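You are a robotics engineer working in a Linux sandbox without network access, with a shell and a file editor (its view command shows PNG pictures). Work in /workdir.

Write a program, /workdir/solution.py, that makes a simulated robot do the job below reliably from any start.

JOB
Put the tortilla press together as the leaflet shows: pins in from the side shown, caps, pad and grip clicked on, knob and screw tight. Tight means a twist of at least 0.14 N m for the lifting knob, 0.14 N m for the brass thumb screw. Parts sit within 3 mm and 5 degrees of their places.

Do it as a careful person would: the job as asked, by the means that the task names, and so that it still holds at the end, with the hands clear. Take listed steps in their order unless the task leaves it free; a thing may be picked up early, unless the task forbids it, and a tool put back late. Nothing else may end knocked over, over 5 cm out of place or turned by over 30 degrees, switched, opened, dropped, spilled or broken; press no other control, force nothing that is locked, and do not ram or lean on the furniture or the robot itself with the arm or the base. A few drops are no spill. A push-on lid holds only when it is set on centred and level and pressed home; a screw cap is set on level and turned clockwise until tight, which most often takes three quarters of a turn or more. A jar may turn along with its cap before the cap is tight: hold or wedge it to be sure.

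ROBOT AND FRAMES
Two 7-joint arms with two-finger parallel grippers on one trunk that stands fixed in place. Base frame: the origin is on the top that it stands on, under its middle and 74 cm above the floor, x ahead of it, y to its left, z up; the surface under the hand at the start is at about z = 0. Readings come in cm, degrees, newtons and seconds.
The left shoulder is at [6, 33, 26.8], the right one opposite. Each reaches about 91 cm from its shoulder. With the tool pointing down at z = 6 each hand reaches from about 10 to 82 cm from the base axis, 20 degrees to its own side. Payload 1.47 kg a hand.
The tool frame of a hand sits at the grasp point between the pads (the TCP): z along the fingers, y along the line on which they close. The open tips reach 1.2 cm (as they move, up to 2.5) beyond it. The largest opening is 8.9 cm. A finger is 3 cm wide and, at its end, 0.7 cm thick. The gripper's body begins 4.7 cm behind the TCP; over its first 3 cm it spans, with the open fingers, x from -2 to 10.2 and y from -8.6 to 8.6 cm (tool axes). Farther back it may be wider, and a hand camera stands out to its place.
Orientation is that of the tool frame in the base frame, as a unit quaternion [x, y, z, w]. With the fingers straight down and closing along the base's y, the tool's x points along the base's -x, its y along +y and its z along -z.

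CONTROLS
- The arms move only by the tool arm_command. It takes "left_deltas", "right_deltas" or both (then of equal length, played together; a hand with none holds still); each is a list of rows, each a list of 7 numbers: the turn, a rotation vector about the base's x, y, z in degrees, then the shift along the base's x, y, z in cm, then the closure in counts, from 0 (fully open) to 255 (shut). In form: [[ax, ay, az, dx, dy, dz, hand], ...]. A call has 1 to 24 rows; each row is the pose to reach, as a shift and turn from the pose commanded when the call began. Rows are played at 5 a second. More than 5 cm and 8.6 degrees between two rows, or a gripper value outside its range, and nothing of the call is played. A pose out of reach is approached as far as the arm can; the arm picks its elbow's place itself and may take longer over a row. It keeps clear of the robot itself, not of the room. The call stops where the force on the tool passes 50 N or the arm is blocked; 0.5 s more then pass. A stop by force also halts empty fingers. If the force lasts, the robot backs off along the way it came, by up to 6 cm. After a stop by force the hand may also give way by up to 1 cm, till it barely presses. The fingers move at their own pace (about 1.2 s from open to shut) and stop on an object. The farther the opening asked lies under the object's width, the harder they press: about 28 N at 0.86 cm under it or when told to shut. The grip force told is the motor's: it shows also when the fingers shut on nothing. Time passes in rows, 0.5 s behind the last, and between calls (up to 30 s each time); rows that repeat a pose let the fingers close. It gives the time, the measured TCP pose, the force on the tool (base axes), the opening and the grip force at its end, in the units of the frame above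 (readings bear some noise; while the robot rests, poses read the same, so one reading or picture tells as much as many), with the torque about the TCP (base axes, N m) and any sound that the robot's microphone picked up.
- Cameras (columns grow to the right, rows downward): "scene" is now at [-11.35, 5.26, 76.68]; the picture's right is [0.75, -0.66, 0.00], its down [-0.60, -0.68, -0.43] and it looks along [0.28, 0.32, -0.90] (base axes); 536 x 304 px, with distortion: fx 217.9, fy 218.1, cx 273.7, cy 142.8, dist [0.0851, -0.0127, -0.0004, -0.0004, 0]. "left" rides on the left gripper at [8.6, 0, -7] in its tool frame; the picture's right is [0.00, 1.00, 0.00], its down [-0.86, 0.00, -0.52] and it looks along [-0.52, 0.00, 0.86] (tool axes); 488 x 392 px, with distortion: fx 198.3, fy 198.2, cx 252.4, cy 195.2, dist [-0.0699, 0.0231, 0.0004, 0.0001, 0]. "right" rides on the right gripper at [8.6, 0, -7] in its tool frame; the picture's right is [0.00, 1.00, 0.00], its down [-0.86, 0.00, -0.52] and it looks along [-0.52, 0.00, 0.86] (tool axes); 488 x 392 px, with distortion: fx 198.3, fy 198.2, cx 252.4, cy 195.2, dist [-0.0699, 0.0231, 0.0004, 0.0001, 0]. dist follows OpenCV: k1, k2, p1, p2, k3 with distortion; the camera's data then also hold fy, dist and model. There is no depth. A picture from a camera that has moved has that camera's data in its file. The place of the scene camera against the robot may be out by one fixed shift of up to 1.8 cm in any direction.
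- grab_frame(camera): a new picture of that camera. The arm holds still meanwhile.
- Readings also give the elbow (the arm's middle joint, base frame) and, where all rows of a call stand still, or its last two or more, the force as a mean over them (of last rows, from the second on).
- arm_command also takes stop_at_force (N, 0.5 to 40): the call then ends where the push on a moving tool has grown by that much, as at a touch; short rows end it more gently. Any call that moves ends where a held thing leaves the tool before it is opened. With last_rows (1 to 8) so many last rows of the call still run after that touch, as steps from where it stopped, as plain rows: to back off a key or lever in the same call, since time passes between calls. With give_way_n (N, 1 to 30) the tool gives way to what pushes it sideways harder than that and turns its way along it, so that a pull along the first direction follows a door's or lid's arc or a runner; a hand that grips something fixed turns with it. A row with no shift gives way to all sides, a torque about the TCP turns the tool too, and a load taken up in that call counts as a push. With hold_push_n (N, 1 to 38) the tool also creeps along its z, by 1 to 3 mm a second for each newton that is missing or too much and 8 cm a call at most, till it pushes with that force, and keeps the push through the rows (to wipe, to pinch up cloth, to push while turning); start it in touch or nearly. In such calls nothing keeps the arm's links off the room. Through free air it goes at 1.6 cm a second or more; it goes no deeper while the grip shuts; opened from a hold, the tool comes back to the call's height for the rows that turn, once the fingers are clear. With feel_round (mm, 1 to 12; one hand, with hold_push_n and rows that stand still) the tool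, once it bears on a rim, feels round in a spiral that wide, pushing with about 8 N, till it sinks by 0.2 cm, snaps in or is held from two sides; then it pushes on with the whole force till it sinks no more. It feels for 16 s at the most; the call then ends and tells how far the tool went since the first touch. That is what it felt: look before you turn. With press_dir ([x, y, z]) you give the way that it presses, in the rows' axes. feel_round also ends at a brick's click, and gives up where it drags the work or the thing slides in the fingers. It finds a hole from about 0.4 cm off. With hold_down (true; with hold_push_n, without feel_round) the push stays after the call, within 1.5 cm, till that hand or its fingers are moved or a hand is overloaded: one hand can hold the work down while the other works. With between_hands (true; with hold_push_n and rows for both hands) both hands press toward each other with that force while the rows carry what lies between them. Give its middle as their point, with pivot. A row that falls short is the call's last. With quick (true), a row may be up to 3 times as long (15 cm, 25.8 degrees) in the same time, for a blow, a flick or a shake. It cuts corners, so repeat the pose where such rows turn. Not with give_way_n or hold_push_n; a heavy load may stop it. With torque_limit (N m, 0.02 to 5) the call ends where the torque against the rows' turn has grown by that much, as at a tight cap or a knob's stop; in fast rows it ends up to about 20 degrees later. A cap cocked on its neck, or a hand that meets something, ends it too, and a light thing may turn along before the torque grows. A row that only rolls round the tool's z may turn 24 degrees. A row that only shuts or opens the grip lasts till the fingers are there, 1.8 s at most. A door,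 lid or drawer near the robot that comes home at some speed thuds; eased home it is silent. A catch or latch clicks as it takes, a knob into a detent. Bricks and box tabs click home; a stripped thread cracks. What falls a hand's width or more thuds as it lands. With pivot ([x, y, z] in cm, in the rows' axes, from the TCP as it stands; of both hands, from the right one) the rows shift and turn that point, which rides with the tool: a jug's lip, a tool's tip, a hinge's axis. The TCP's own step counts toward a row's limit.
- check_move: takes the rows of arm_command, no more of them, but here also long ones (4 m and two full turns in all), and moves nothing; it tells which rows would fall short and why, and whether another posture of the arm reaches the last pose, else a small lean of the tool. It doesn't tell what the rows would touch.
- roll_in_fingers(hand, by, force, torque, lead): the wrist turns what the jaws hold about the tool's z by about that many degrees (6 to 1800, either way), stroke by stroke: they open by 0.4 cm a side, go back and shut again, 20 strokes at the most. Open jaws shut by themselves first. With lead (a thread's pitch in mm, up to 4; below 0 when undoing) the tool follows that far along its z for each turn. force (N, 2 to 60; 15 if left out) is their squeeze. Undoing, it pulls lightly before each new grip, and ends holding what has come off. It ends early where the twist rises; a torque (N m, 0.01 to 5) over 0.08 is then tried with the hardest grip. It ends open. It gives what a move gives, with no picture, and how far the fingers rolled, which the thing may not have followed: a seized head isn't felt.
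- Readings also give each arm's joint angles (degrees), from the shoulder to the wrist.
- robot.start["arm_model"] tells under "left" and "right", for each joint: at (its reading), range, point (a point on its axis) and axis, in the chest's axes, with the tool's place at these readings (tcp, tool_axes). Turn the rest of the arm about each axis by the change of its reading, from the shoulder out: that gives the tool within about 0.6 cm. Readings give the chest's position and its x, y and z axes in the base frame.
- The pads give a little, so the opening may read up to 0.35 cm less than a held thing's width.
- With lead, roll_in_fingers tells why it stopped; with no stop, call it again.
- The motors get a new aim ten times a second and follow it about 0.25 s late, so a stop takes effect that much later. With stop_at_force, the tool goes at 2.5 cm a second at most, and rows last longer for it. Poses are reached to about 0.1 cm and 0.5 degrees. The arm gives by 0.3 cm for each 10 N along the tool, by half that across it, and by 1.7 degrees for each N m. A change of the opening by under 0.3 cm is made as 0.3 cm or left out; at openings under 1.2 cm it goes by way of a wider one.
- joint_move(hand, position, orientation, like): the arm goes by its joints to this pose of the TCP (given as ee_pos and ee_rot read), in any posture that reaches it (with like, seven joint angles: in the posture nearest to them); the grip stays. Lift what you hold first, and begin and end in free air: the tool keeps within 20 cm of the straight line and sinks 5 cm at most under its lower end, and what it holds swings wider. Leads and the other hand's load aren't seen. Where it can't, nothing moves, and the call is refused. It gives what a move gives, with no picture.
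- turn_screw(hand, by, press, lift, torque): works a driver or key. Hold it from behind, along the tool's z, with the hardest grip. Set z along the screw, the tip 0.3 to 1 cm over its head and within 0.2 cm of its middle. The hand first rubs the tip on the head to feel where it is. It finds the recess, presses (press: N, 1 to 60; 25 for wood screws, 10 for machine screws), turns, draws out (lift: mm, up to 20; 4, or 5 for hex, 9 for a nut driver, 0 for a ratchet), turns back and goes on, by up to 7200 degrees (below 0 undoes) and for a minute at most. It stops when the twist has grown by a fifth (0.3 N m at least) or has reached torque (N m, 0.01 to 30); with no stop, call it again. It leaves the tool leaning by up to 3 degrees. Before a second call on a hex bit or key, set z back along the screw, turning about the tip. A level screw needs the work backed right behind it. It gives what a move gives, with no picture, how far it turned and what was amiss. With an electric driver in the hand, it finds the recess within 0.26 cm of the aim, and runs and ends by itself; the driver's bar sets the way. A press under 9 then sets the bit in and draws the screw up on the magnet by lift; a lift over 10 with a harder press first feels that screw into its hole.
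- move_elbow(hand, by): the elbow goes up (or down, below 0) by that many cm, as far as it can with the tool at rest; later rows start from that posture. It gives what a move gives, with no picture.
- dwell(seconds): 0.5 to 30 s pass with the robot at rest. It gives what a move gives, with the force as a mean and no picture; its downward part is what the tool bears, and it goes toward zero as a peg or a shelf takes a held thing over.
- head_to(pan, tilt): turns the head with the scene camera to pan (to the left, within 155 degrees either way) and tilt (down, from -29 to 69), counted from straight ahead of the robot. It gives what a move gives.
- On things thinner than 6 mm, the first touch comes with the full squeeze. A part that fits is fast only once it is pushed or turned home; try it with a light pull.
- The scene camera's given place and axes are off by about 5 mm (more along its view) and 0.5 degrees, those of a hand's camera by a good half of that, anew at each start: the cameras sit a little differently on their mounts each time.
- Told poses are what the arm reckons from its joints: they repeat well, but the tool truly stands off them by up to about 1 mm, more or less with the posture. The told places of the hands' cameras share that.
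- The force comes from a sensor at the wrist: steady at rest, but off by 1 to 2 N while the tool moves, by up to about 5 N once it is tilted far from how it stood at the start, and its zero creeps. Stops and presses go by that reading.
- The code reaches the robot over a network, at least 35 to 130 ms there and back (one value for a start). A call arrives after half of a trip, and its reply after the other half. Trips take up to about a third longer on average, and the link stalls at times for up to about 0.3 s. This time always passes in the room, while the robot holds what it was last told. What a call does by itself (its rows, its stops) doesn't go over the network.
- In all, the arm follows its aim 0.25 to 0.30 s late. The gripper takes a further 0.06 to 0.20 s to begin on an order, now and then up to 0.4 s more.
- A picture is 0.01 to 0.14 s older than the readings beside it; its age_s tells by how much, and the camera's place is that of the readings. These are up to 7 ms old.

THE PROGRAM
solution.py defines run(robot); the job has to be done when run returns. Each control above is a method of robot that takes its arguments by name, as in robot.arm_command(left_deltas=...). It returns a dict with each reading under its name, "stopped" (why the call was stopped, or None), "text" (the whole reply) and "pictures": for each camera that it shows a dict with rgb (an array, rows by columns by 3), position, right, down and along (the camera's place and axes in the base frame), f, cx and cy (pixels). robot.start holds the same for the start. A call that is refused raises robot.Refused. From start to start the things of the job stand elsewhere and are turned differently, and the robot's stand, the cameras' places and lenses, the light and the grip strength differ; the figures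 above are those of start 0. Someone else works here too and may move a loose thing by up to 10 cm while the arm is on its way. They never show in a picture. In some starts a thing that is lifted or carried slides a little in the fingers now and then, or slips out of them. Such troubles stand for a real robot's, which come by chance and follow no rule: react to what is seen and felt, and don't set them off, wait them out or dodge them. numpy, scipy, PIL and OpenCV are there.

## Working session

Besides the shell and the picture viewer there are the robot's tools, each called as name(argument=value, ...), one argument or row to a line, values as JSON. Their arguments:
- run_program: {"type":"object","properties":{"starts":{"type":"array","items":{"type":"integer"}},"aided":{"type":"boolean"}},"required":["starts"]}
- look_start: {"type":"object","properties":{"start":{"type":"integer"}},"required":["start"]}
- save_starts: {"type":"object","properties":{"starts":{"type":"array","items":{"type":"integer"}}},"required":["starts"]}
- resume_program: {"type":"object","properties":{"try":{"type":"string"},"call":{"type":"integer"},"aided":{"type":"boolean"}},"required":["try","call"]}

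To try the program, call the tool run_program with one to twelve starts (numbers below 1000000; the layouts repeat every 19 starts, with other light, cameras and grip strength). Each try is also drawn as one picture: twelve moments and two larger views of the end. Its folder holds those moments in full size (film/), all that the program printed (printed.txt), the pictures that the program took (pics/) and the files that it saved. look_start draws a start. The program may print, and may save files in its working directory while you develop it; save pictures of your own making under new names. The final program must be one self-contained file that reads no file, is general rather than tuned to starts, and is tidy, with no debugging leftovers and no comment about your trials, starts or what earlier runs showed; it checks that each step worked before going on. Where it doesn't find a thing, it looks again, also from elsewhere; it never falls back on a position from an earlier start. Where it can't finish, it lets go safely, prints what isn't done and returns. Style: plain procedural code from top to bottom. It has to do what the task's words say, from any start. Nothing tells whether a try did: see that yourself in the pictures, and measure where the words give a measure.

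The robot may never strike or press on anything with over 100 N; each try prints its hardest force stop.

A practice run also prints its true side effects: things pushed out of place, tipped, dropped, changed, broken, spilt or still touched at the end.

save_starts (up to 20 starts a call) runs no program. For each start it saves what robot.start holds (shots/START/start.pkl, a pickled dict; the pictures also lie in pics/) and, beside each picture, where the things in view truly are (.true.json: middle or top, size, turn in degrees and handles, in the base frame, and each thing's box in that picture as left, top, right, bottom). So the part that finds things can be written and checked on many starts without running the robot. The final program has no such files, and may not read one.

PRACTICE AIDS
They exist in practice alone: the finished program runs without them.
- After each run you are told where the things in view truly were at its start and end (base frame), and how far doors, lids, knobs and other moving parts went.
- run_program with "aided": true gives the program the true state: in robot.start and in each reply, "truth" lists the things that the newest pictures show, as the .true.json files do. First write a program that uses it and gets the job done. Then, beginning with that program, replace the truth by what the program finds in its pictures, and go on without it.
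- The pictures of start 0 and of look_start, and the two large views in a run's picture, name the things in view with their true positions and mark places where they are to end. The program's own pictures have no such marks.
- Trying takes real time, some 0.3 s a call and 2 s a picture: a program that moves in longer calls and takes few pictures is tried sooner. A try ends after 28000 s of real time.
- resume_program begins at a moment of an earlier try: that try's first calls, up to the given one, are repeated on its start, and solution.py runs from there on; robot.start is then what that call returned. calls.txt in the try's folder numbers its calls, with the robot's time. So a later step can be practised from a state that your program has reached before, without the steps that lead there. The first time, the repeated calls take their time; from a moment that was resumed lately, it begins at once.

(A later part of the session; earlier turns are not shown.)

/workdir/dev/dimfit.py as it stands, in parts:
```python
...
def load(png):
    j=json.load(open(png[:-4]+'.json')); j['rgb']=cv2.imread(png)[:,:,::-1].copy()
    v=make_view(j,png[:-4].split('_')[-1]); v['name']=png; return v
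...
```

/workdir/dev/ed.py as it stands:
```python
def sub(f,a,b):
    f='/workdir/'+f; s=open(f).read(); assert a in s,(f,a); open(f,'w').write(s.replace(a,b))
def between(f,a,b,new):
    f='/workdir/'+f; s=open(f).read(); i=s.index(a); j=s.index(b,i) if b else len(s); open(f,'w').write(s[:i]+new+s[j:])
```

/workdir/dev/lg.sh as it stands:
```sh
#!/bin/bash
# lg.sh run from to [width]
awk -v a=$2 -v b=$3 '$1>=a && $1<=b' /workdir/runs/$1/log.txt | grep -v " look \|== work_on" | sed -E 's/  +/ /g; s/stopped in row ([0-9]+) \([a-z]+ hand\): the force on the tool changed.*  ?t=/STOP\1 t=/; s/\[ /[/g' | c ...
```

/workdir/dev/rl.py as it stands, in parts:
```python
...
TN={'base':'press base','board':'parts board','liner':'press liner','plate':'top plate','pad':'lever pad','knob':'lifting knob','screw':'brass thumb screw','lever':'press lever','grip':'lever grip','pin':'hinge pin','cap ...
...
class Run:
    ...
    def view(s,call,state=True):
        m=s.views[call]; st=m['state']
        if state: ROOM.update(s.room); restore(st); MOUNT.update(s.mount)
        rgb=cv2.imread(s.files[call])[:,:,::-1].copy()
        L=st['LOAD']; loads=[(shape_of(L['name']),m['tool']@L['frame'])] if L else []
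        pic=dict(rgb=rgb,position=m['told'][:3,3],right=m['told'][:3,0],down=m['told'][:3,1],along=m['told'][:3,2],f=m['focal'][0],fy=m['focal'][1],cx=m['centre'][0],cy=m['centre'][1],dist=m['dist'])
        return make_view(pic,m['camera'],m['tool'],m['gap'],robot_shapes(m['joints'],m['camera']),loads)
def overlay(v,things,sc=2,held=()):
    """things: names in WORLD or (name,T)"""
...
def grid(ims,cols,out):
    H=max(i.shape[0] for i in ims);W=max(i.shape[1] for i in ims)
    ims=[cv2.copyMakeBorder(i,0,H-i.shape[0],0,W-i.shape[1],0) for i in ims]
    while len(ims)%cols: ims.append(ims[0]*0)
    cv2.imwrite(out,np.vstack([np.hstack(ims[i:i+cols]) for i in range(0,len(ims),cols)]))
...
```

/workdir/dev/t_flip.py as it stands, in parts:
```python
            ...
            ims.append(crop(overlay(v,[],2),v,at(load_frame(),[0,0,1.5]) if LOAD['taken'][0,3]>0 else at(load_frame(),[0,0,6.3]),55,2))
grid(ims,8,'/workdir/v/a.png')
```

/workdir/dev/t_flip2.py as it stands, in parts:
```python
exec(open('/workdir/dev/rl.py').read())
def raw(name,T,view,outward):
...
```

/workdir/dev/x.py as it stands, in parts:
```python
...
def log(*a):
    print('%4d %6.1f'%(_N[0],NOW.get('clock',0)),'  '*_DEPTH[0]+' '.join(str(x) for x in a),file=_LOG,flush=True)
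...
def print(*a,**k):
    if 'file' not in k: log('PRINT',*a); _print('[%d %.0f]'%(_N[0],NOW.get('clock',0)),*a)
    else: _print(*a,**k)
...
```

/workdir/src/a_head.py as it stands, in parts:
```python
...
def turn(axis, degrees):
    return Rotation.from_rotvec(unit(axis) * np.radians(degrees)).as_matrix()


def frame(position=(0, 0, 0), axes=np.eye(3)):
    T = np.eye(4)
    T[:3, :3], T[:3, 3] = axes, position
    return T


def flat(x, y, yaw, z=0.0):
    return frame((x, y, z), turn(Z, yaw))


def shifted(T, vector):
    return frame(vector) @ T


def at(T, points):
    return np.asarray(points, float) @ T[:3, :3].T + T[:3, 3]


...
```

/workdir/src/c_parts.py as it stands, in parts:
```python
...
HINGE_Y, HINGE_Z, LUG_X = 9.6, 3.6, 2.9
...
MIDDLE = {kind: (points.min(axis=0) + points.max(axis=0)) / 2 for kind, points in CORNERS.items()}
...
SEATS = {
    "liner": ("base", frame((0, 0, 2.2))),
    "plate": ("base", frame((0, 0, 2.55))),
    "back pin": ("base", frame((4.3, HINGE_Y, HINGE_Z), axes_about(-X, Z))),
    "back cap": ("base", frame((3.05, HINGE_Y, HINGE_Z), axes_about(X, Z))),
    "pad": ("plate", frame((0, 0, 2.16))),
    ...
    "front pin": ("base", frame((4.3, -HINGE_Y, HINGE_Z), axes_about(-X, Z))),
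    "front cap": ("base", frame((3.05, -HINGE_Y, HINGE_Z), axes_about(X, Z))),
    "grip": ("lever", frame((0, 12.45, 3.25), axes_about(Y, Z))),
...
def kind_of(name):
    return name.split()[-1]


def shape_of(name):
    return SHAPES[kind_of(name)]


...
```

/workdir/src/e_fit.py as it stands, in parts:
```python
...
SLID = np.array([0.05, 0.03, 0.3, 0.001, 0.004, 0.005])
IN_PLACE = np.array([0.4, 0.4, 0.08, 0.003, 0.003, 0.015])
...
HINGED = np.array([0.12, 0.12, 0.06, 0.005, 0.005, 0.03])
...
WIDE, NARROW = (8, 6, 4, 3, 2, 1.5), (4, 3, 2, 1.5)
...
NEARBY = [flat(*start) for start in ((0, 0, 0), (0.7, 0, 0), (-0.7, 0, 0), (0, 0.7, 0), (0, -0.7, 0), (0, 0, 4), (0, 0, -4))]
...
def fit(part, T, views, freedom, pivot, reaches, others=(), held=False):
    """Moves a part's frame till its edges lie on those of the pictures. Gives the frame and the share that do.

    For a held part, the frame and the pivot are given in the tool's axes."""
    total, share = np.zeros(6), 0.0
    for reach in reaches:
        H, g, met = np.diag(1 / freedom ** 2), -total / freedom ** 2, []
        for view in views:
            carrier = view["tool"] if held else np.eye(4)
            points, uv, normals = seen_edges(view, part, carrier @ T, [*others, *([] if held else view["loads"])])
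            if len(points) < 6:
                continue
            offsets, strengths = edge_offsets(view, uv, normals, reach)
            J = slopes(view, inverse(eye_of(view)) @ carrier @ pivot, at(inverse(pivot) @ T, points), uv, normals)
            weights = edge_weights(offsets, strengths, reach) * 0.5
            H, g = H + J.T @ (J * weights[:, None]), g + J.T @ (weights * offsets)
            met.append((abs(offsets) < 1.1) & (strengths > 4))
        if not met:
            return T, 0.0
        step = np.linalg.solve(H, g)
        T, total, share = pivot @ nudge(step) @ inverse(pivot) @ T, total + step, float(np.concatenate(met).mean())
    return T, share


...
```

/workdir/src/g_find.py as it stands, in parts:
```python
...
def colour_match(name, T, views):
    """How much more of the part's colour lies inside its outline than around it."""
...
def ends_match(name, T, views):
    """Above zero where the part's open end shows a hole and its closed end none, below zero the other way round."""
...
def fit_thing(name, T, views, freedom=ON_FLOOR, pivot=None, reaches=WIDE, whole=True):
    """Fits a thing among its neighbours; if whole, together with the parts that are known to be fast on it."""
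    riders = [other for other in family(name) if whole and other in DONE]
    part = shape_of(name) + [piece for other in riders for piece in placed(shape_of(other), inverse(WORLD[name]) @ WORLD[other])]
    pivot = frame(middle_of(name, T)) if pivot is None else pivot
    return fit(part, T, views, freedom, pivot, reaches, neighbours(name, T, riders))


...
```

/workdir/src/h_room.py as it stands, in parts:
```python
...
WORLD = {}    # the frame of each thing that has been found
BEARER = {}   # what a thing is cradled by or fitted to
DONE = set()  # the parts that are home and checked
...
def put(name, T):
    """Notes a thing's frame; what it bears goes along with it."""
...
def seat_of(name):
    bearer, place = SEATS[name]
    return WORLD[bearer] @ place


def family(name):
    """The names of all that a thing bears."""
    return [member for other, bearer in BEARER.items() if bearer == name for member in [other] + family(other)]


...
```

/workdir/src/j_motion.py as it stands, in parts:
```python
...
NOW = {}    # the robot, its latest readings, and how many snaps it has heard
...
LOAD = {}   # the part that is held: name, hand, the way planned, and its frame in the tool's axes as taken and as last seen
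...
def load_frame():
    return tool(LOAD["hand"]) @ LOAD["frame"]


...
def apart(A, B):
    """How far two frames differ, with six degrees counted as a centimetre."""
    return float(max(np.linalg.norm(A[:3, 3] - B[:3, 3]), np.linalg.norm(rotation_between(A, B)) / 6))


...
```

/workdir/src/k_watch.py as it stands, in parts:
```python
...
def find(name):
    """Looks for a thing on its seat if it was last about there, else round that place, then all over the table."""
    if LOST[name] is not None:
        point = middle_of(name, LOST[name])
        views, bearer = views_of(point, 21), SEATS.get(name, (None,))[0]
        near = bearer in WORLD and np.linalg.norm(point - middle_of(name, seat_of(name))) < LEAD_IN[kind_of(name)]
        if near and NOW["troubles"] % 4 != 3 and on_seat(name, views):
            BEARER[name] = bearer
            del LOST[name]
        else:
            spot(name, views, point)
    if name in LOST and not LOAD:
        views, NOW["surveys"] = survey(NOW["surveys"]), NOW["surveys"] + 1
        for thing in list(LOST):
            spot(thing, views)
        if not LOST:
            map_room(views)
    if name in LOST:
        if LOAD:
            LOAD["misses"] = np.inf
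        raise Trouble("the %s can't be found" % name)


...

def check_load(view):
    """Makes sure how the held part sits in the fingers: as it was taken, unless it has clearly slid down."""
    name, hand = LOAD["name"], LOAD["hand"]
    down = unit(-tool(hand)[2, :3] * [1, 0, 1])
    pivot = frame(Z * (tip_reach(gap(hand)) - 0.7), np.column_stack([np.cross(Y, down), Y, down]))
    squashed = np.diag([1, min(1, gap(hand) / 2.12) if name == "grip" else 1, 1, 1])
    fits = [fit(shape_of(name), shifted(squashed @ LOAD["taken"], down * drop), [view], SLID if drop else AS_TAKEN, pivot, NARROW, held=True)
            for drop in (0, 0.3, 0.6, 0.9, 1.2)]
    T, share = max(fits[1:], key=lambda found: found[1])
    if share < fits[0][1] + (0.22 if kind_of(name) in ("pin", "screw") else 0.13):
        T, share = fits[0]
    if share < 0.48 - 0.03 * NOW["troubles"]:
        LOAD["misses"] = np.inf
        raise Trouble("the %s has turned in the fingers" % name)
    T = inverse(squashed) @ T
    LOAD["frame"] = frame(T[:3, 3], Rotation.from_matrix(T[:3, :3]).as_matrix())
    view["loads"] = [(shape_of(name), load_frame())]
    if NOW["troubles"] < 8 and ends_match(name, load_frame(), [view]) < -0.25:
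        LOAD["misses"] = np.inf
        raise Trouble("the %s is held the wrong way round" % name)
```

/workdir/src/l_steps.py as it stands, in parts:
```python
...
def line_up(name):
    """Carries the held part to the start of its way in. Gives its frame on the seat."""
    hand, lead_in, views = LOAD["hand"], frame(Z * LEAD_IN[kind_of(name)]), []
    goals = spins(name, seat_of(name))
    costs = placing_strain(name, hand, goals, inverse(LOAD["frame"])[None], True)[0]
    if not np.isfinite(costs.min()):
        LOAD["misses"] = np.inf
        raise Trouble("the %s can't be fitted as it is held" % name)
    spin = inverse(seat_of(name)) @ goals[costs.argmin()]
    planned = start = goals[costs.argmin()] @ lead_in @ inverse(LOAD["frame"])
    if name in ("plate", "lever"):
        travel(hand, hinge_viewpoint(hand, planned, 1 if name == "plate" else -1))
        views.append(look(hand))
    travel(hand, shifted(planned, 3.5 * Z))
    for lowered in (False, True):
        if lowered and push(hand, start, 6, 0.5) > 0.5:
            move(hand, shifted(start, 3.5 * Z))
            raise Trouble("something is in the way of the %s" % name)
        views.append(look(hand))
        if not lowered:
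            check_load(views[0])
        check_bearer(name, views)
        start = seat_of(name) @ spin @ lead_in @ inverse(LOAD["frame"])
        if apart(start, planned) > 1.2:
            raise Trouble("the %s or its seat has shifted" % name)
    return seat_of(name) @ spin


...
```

```bash
cd /workdir && cat > /tmp/a.py <<'EOF'
exec(open('/workdir/dev/rl.py').read())
ims=[]
for r,c in (('038_start49',616),('038_start29',536),('038_start23',111)):
    R=Run(r); cs=sorted(R.views); i=cs.index(c)
    for cc in cs[i-1:i+1]:
        v=R.view(cc); ims.append(overlay(v,['base']+[n for n in family('base') if n in DONE],1.6))
grid(ims,2,'/workdir/v/a.png')
EOF
python3 /tmp/a.py; dev/lg.sh 038_start49 556 660 180 | grep -v "roomier\|make_room" | cut -c1-170 | head -70
```

```text
 556 1402.2 let go
 557 1403.6 travelled right [37.91 16.25 13.64] x168.7 z[0. 0.01 -1. ] q[37. 29. 24. 96. -14. 58. -103.]
 559 1404.6 refit base True share 0.60 col 0.83 [31.22 17.68 0. ] x-100.8 z[0. 0. 1.] ERR [0.02 0.08 0.24] yaw 0.2 cpu 1.3
 559 1404.6 refit lever True share 0.76 col 0.12 [21.78 19.43 3.59] x-101.2 z[0. -0. 1.] ERR [0.04 0.05 0.03] yaw -0.2
 559 1404.6 refit grip True share 0.96 col 0.64 [34.29 16.97 6.8 ] x-12.8 z[0.98 -0.2 -0.02] ERR [0.01 0. 0.01] tilt 91/90
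 559 1404.6 out_of_seat grip 0.30
 561 1409.5 push left 0.06 lim 6 at [38.21 16.2 8.5 ]
 562 1410.9 closed on grip gap 2.12 at [38.21 16.2 8.5 ] x168.7 z[-0.01 0. -1. ]
 564 1412.0 . arm_c r [38.09, 16.2, 8.61] F [5.4 -0.6 0.2] gap 2.12 t=1413.0
 565 1413.0 . arm_c r [38.05, 16.18, 8.71] F [8.6 -0.8 0.7] gap 2.12 t=1414.1
 566 1414.1 . arm_c r [38.04, 16.17, 8.77] F [11.6 -1.3 1.4] gap 2.12 t=1415.1
 567 1415.1 . arm_c r [37.98, 16.14, 8.91] F [14.1 -1. 2. ] gap 2.12 t=1416.2
 568 1416.2 . arm_c r [37.89, 16.15, 8.91] F [15.6 -2.6 2.6] gap 2.12 ['heard: snap'] t=1417.2
 569 1417.2 . arm_c r [37.98, 16.18, 8.6] F [14.3 -2.4 4.5] gap 2.12 t=1418.3
 571 1421.4 let go
 574 1428.9 travelled right [21.09 19.86 11.36] x-11.8 z[-0. -0. -1.] q[76. 23. -2. 107. 1. 51. 85.]
 576 1430.5 travelled right [30.08 22.88 12.35] x-11.7 z[0. 0. -1.] q[69. 32. -3. 90. 2. 58. 77.]
 578 1432.0 refit base False share 0.49 col 0.76 [31.2 17.57 0. ] x-101.7 z[0. 0. 1.] ERR [-0. -0.03 0.24] yaw -0.7 cpu 1.6
 578 1432.0 LOSE base has been moved marks 0
 578 1432.0 PRINT plate: the base has been moved
 578 1432.0 find base
 582 1442.2 . joint l [26.0, 76.96, 38.02] F [0.2 -0.3 -0.2] gap 2.75 t=1443.9
 584 1449.6 travelled left [36.1 14.77 20.35] x-29.8 z[-0.15 0.09 -0.98] q[6. -14. 24. 133. 6. 70. -4.]
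 586 1452.3 travelled left [31.2 11.94 20.32] x-90.2 z[0. 0.17 -0.99] q[18. -23. 25. 141. 2. 66. -51.]
 588 1456.9 travelled left [36.02 20.35 20.3 ] x30.1 z[-0.15 -0.09 -0.98] q[-8. -24. 24. 141. 18. 69. 36.]
 589 1456.9 search base mark 0.05 [31.12 18.13 -0.01] x169.7 z[-0. 0. 1.] ERR [-0.08 0.53 0.23] yaw -89.3 cpu 9.0
 591 1472.8 travelled right [35.01 -14.05 33.91] x-15.0 z[0.24 -0.07 -0.97] q[33. -33. 6. 132. -9. 73. 55.]
 594 1476.3 travelled right [23.96 -5.05 34.03] x-14.8 z[0.25 -0.07 -0.96] q[39. -34. 21. 130. -3. 78. 73.]
 597 1480.2 travelled right [35.09 12.02 33.95] x35.0 z[0.21 0.15 -0.97] q[43. 0. 16. 103. -7. 64. 27.]
 601 1487.7 travelled left [32.02 78. 34.04] x35.2 z[0.21 0.15 -0.97] q[-42. -3. -20. 106. 6. 64. -29.]
 604 1491.8 travelled left [34.99 57. 33.98] x34.8 z[0.21 0.15 -0.96] q[-39. -32. -1. 133. 1. 64. -5.]
 607 1495.5 travelled left [35. 34.99 33.99] x35.0 z[0.21 0.15 -0.97] q[-29. -52. 20. 140. 10. 76. 19.]
 609 1496.7 search base mark 1.20 [31.41 17.87 -0.01] x-101.5 z[-0. -0. 1.] ERR [0.21 0.27 0.23] yaw -0.5 cpu 16.8
 610 1516.6 travelled left [24.27 17.21 11.35] x-11.4 z[-0. -0. -1.] q[5. -47. 40. 168. 35. 57. 3.]
 613 1518.2 . joint l [24.24, 17.31, 18.04] F [-0.3 0. 0. ] gap 1.97 t=1519.7
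 614 1521.2 travelled left [30.22 23.22 12.42] x-11.3 z[-0. -0. -1.] q[30. -35. -9. 166. -6. 49. 16.]
 616 1522.4 refit base False share 0.43 col 0.50 [31.41 17.87 0. ] x-101.5 z[0. 0. 1.] ERR [0.21 0.27 0.24] yaw -0.5 cpu 1.6
 616 1522.4 LOSE base has been moved marks 0
 616 1522.4 PRINT plate: the base has been moved
 616 1522.4 find base
 617 1525.9 travelled left [36.28 14.97 20.3 ] x-30.2 z[-0.15 0.09 -0.98] q[38. -13. -7. 133. -2. 70. 2.]
 619 1528.5 travelled left [31.38 12.3 20.37] x-90.1 z[-0. 0.17 -0.99] q[50. -21. -6. 141. -10. 67. -41.]
 621 1533.1 travelled left [36.35 20.72 20.33] x30.0 z[-0.16 -0.09 -0.98] q[26. -21. -8. 141. 5. 67. 46.]
 622 1533.1 search base mark 0.03 [31.14 18.21 -0.01] x-10.4 z[0. 0. 1.] ERR [-0.06 0.61 0.23] yaw 90.6 cpu 9.7
 624 1550.1 travelled right [39.91 -13.98 33.95] x-40.5 z[0.2 -0.17 -0.96] q[12. -23. 21. 122. -7. 75. 74.]
 627 1553.8 travelled right [28.94 -5.05 34.06] x-39.9 z[0.2 -0.17 -0.97] q[20. -26. 31. 121. -2. 82. 89.]
 631 1556.4 . joint r [28.94, -5.05, 34.08] F [0.4 0.4 0. ] gap 4.96 t=1558.0
 632 1561.7 travelled right [40.04 12.01 34.01] x60.1 z[0.13 0.22 -0.97] q[59. 5. -8. 98. 3. 63. -9.]
 637 1568.4 . joint l [25.93, 76.98, 37.95] F [-0.2 -0.3 -0.3] gap 4.64 t=1570.4
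 638 1572.0 travelled left [37.07 77.94 34.08] x60.0 z[0.13 0.23 -0.96] q[-52. 1. -3. 102. -2. 62. 6.]
 641 1575.7 travelled left [39.98 57.03 33.96] x59.9 z[0.13 0.22 -0.96] q[-44. -24. 10. 126. -3. 64. 26.]
 644 1579.4 travelled left [39.95 34.97 34.01] x59.8 z[0.12 0.23 -0.96] q[-33. -39. 28. 131. 5. 75. 50.]
 646 1580.8 search base mark 1.20 [31.31 17.87 -0.02] x-101.5 z[0. -0. 1.] ERR [0.11 0.27 0.22] yaw -0.5 cpu 11.9
 648 1594.1 . joint l [39.97, 35.01, 34.0] F [-0.2 0. 0.1] gap 1.97 t=1595.7
 649 1598.6 travelled left [24.13 17.26 11.37] x-11.5 z[0. 0. -1.] q[37. -39. 5. 170. 4. 49. 27.]
 651 1600.2 travelled left [30.15 23.16 12.37] x-11.4 z[0. 0. -1.] q[28. -35. -7. 166. -5. 49. 15.]
 653 1601.5 refit base False share 0.43 col 0.53 [31.31 17.87 0. ] x-101.5 z[0. 0. 1.] ERR [0.11 0.27 0.24] yaw -0.5 cpu 1.5
 653 1601.5 LOSE base has been moved marks 0
 653 1601.5 PRINT plate: the base has been moved
 653 1601.5 find base
 654 1604.8 travelled left [36.2 15.04 20.32] x-30.4 z[-0.15 0.09 -0.98] q[36. -13. -5. 134. -1. 70. 1.]
 656 1607.4 travelled left [31.31 12.29 20.38] x-90.1 z[0. 0.18 -0.98] q[46. -21. -2. 141. -8. 67. -42.]
 658 1612.0 travelled left [36.18 20.64 20.29] x30.1 z[-0.15 -0.09 -0.98] q[22. -21. -4. 141. 6. 67. 46.]
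 659 1612.0 search base mark 0.03 [30.38 17.76 -0.01] x-10.5 z[-0. -0. 1.] ERR [-0.82 0.16 0.23] yaw 90.5 cpu 9.1
```

View /workdir/v/a.png

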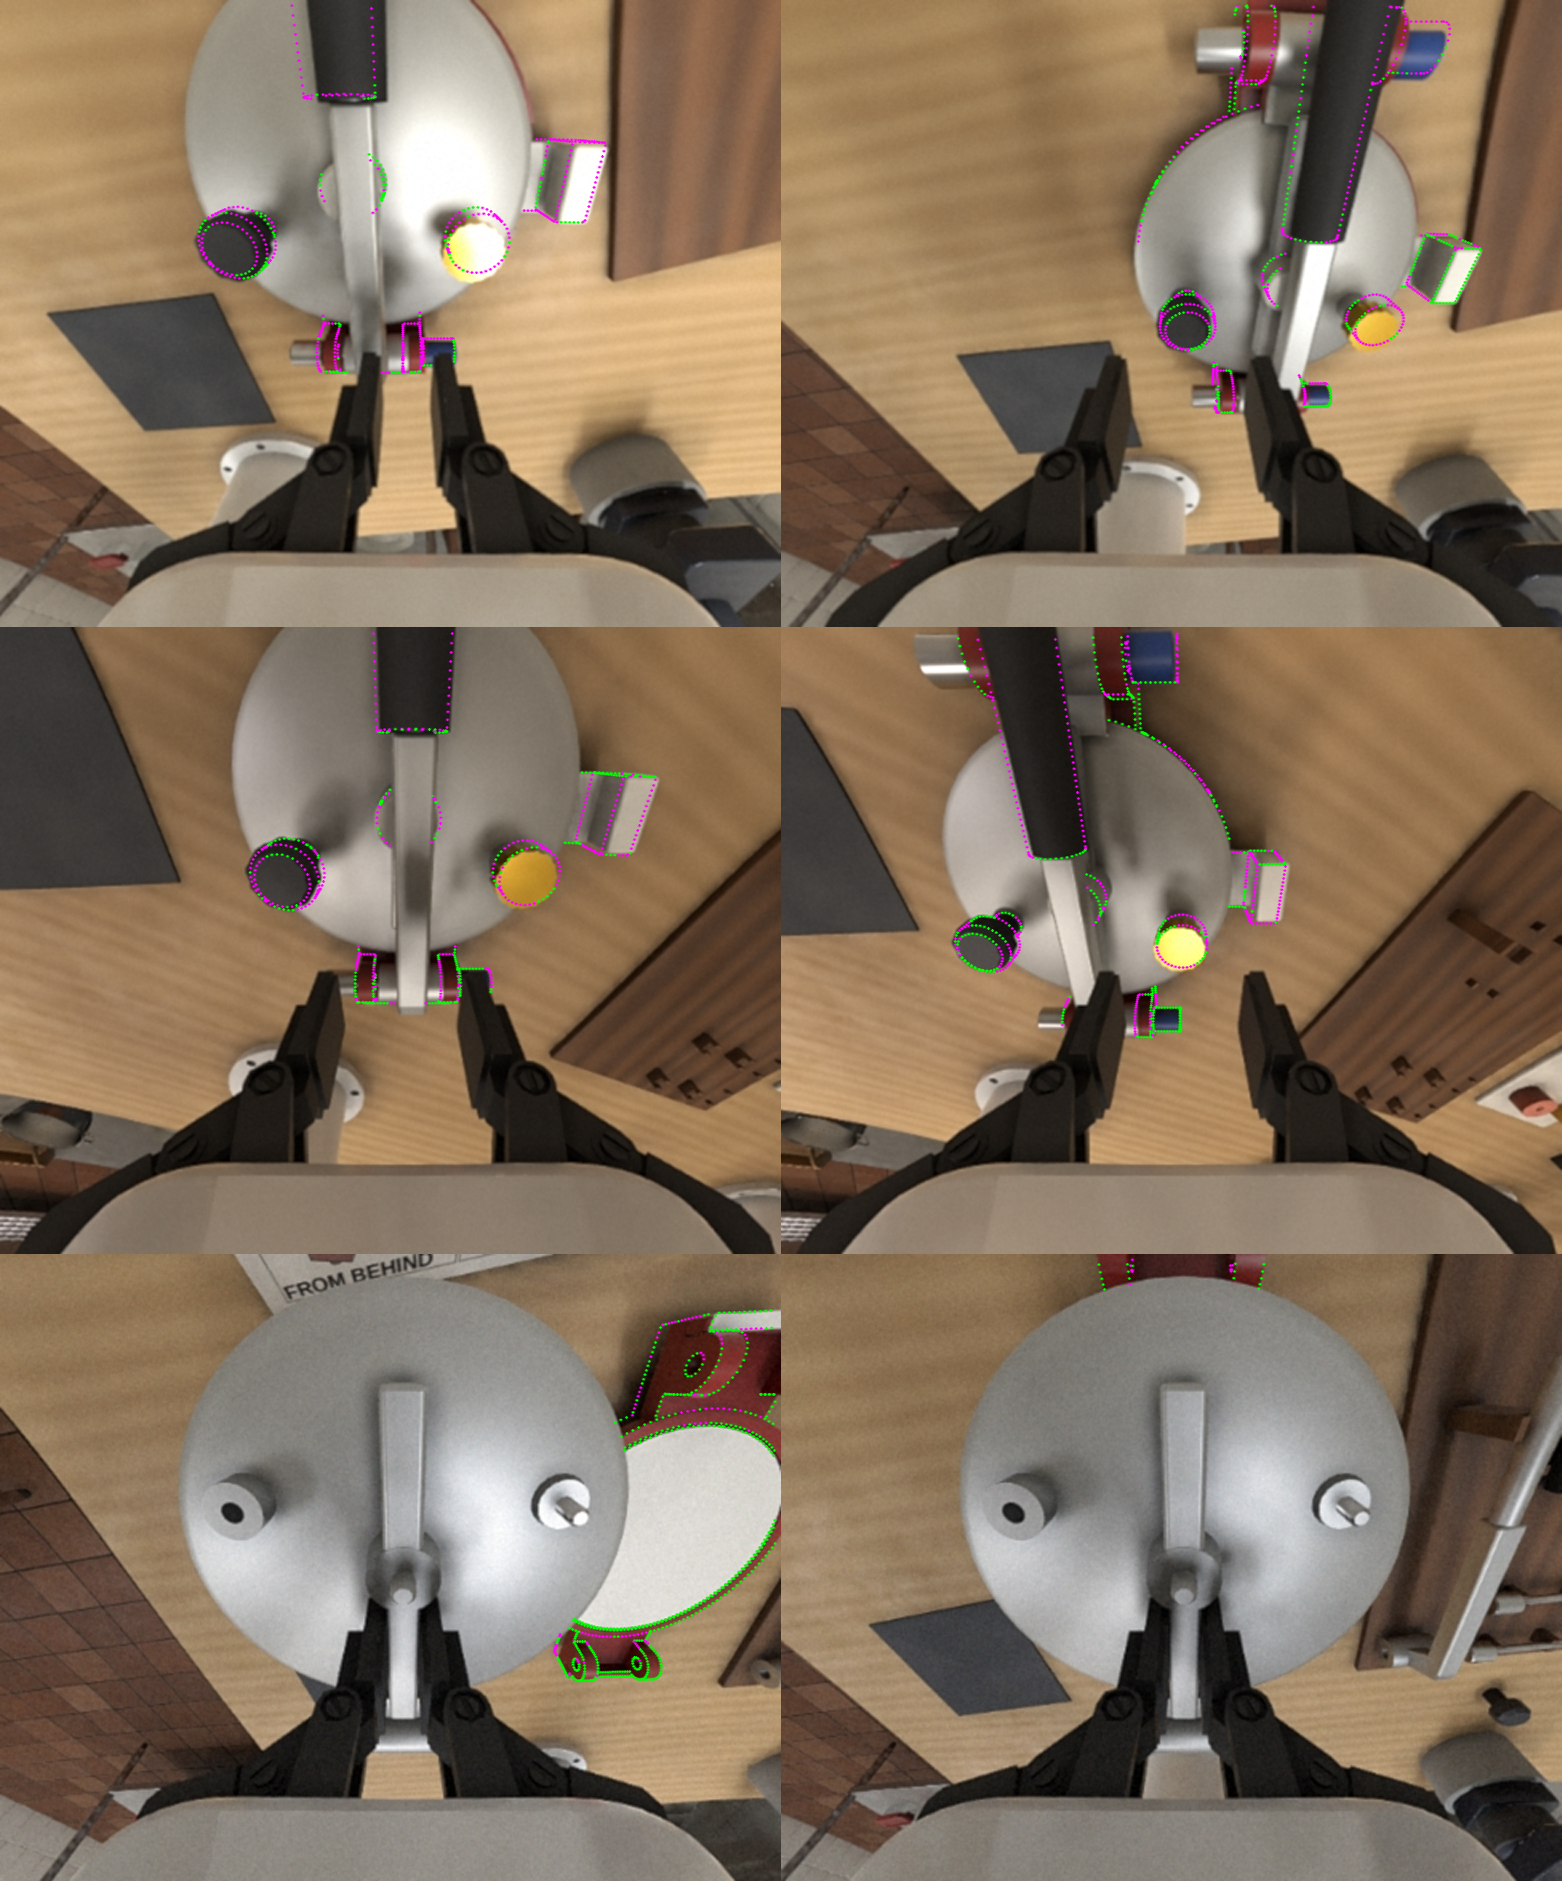

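```bash
cd /workdir && cat > /tmp/edit5.py <<'EOF'
exec(open('/workdir/dev/ed.py').read())
sub('src/k_watch.py','def check_load(view):','def check_load(views):')
sub('src/k_watch.py','[view], SLID if drop','views, SLID if drop')
sub('src/k_watch.py','''    view["loads"] = [(shape_of(name), load_frame())]
''','''    for view in views:
        view["loads"] = [(shape_of(name), view["tool"] @ LOAD["frame"])]
''')
sub('src/k_watch.py','ends_match(name, load_frame(), [view])','ends_match(name, load_frame(), views[-1:])')
sub('src/l_steps.py','check_load(views[0])','check_load(views)')
EOF
python3 /tmp/edit5.py
cat >> dev/rl.py <<'EOF'
def checks(R):
    """(part name, view calls) of each check_bearer in the log"""
    out=[];cur=[];name=None;skip=False
    for l in open(R.dir+'/log.txt'):
        w=l.split()
        if len(w)<4 or not w[0].isdigit(): continue
        if w[2]=='==': name=' '.join(w[4:]); cur=[]; skip=False
        elif w[2] in ('find','fetch'): skip=True
        elif w[2]=='look': cur.append(int(w[0]))
        elif w[2]=='closed': cur=[]
        elif w[2:4]==['refit','base'] and not skip and cur: out.append((name,list(cur),w[4]=='True'))
    return out
def true_frame(name):
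    t=[t for t in NOW.get('truth') or [] if t['name']==TN[kind_of(name)]]
    if not t: return None
    T=flat(0,0,t[0]['yaw']); T[:2,3]=np.array(t[0]['centre'][:2])-at(T,MIDDLE[name])[:2]; return T
EOF
cat > dev/t_art.py <<'EOF'
exec(open('/workdir/dev/rl.py').read())
rng=np.random.default_rng(0); rows=[]
def measure(name,views):
    for other in SEATS:
        if other in DONE: put(other, seat_of(other))
    before=WORLD['base']; pivot = frame(seat_of(name)[:3, 3], before[:3, :3])
    best=(0,before)
    for s in NEARBY:
        if best[0]<0.72:
            T,m=fit_thing('base',before@s,views,IN_PLACE,pivot); best=max(best,(m,T),key=lambda x:x[0])
    put('base',best[1]); out=[best[0]]
    out.append(fit_thing('base',WORLD['base'],views,IN_PLACE/2,pivot,NARROW,whole=False)[1])
    for h,y,cap in (('plate',HINGE_Y,'back cap'),('lever',-HINGE_Y,'front cap')):
        if BEARER.get(h)=='base':
            hinge=WORLD['base']@frame((0,y,HINGE_Z))
            out.append(max(fit_thing(h,WORLD[h]@flat(0,0,yaw),views,HINGED,hinge)[1] for yaw in (0,2,-2)))
        else: out.append(0)
    out.append(colour_match('base',WORLD['base'],views))
    out.append(colour_match('plate',WORLD['plate'],views) if BEARER.get('plate')=='base' else 0)
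    return out
for r in sys.argv[2:]:
    R=Run(r)
    for name,cs,ok in checks(R):
        views=[R.view(c) for c in cs]
        if LOAD:
            NOW['troubles']=9
            try: check_load(views[:2] if name in ('plate','lever') else views[:1])
            except Trouble: pass
        Tt=true_frame('base')
        if Tt is None or apart(Tt,WORLD['base'])>1: continue
        st=copy.deepcopy(WORLD)
        good=measure(name,views); e=apart(Tt,WORLD['base'])
        WORLD.update(st); d=rng.uniform(1.5,8); put('base',shifted(WORLD['base'],turn(Z,rng.uniform(0,360))@X*d)@flat(0,0,rng.uniform(-12,12)))
        bad=measure(name,views); eb=apart(Tt,WORLD['base'])
        rows.append((r,name,cs,ok,good,e,bad,eb,d,'grip' in DONE))
pickle.dump(rows,open(sys.argv[1],'wb'))
EOF
export OMP_NUM_THREADS=1; (timeout 570 python3 dev/t_art.py /tmp/art1.pkl 038_start49 038_start23 038_start20 &  timeout 570 python3 dev/t_art.py /tmp/art2.pkl 038_start29 038_start21 038_start17; wait); ls -la /tmp/art*.pkl
```

```text
-rw-r--r-- 1 agent agent 21716 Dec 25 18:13 /tmp/art1.pkl
-rw-r--r-- 1 agent agent 22275 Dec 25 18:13 /tmp/art2.pkl
```

```bash
cd /workdir && cat > /tmp/b.py <<'EOF'
import pickle,numpy as np
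np.set_printoptions(precision=2,suppress=True,linewidth=200)
rows=pickle.load(open('/tmp/art1.pkl','rb'))+pickle.load(open('/tmp/art2.pkl','rb'))
G=np.array([r[4] for r in rows]); B=np.array([r[6] for r in rows if r[7]>1]); print(len(G),len(B))
for i,n in enumerate(('whole','base','plate','lever','col base','col plate')):
    g=G[:,i][G[:,i]!=0]; b=B[:,i][B[:,i]!=0]
    print(n,'good',np.percentile(g,(0,2,10,50)),'bad',np.percentile(b,(50,90,98,100)))
for r in rows:
    if r[4][0]<0.6: print(r[0],r[1],r[2][-1],np.array(r[4]),'%.2f'%r[5])
print('bad')
for r in rows:
    if r[7]>1 and max(r[6][:4])>0.45: print(r[0],r[1],r[2][-1],np.array(r[6]),'%.2f'%r[7])
EOF
python3 /tmp/b.py
```

```text
285 285
whole good [0.42 0.45 0.56 0.75] bad [0.18 0.27 0.32 0.36]
base good [0.41 0.49 0.65 0.8 ] bad [0.21 0.32 0.41 0.63]
plate good [0.47 0.58 0.76 0.85] bad [0.18 0.28 0.37 0.57]
lever good [0.36 0.39 0.64 0.8 ] bad [0.19 0.37 0.55 0.64]
col base good [0.09 0.22 0.39 0.64] bad [-0.    0.19  0.47  0.61]
col plate good [-0.51  0.4   0.64  0.89] bad [0.16 0.38 0.57 0.73]
038_start49 screw 333 [0.56 0.77 0.86 0.   0.59 0.8 ] 0.14
038_start49 plate 354 [0.57 0.48 0.81 0.   0.62 0.9 ] 0.31
038_start49 front pin 392 [0.55 0.51 0.73 0.38 0.29 0.91] 0.47
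038_start49 front pin 434 [0.58 0.49 0.76 0.44 0.23 0.93] 0.43
038_start49 front pin 436 [0.58 0.49 0.76 0.45 0.13 0.78] 0.44
038_start49 front pin 444 [0.55 0.5  0.76 0.36 0.09 0.89] 0.40
038_start49 front cap 466 [0.56 0.88 0.69 0.82 0.52 0.85] 0.16
038_start49 front cap 468 [0.59 0.8  0.67 0.64 0.52 0.82] 0.14
038_start49 front cap 475 [0.51 0.88 0.76 0.78 0.79 0.55] 0.10
038_start49 front cap 492 [0.51 0.9  0.51 0.88 0.76 0.51] 0.18
038_start49 front cap 509 [0.49 0.86 0.5  0.84 0.75 0.5 ] 0.16
038_start49 front cap 526 [0.51 0.89 0.47 0.91 0.77 0.51] 0.14
038_start49 grip 559 [0.6  0.83 0.83 0.82 0.83 0.64] 0.09
038_start49 plate 578 [0.49 0.72 0.8  0.8  0.7  0.5 ] 0.07
038_start49 plate 616 [0.43 0.65 0.59 0.73 0.74 0.46] 0.13
038_start49 plate 653 [0.43 0.59 0.58 0.73 0.73 0.44] 0.12
038_start49 plate 692 [0.45 0.68 0.77 0.67 0.7  0.59] 0.11
038_start49 plate 729 [0.45 0.63 0.54 0.69 0.74 0.44] 0.13
038_start49 plate 764 [0.42 0.68 0.79 0.69 0.62 0.65] 0.20
038_start49 plate 801 [0.43 0.71 0.8  0.7  0.65 0.61] 0.15
038_start49 plate 836 [0.43 0.66 0.57 0.74 0.75 0.45] 0.14
038_start49 plate 869 [0.45 0.69 0.59 0.72 0.73 0.47] 0.15
038_start49 back pin 877 [0.6  0.73 0.77 0.81 0.63 0.68] 0.11
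038_start20 plate 268 [0.58 0.55 0.83 0.   0.68 0.87] 0.21
038_start20 plate 415 [0.6  0.73 0.78 0.8  0.74 0.64] 0.07
038_start20 back pin 420 [0.58 0.73 0.75 0.81 0.72 0.76] 0.17
038_start29 knob 255 [0.53 0.91 0.82 0.   0.79 0.86] 0.06
038_start29 plate 319 [0.53 0.5  0.87 0.   0.5  0.89] 0.46
038_start29 plate 329 [0.46 0.46 0.84 0.   0.5  0.9 ] 0.40
038_start29 plate 339 [0.48 0.82 0.83 0.   0.73 0.52] 0.07
038_start29 plate 349 [0.53 0.84 0.84 0.   0.66 0.76] 0.24
038_start29 front pin 406 [0.56 0.94 0.83 0.75 0.56 0.91] 0.12
038_start29 front cap 419 [0.57 0.77 0.84 0.75 0.59 0.89] 0.12
038_start29 front cap 429 [0.6  0.81 0.77 0.82 0.82 0.77] 0.05
038_start29 plate 491 [0.55 0.7  0.83 0.84 0.72 0.68] 0.27
038_start29 plate 526 [0.52 0.83 0.84 0.74 0.8  0.67] 0.12
038_start29 plate 536 [0.48 0.8  0.84 0.77 0.78 0.68] 0.09
038_start29 plate 546 [0.47 0.76 0.86 0.74 0.77 0.69] 0.08
038_start29 plate 556 [0.47 0.77 0.83 0.75 0.76 0.7 ] 0.11
038_start29 plate 566 [0.48 0.76 0.83 0.77 0.77 0.7 ] 0.05
038_start21 screw 347 [0.53 0.9  0.77 0.   0.71 0.58] 0.07
038_start21 back pin 557 [0.59 0.7  0.81 0.85 0.66 0.73] 0.15
038_start17 front cap 498 [0.59 0.69 0.71 0.62 0.55 0.68] 0.17
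038_start17 front cap 506 [0.49 0.71 0.59 0.64 0.57 0.73] 0.22
038_start17 front cap 540 [0.56 0.68 0.63 0.67 0.62 0.73] 0.19
bad
038_start49 front cap 492 [0.31 0.63 0.09 0.54 0.61 0.31] 1.40
038_start23 front cap 459 [ 0.25  0.22  0.57  0.19 -0.07  0.26] 2.19
038_start23 back pin 528 [0.32 0.3  0.34 0.63 0.29 0.38] 1.15
038_start20 grip 379 [0.23 0.2  0.32 0.64 0.17 0.73] 1.92
038_start29 front cap 429 [0.27 0.6  0.17 0.48 0.49 0.29] 1.88
038_start21 front cap 438 [0.26 0.42 0.16 0.46 0.34 0.08] 3.77
038_start21 front cap 447 [0.34 0.45 0.31 0.48 0.15 0.23] 1.87
```

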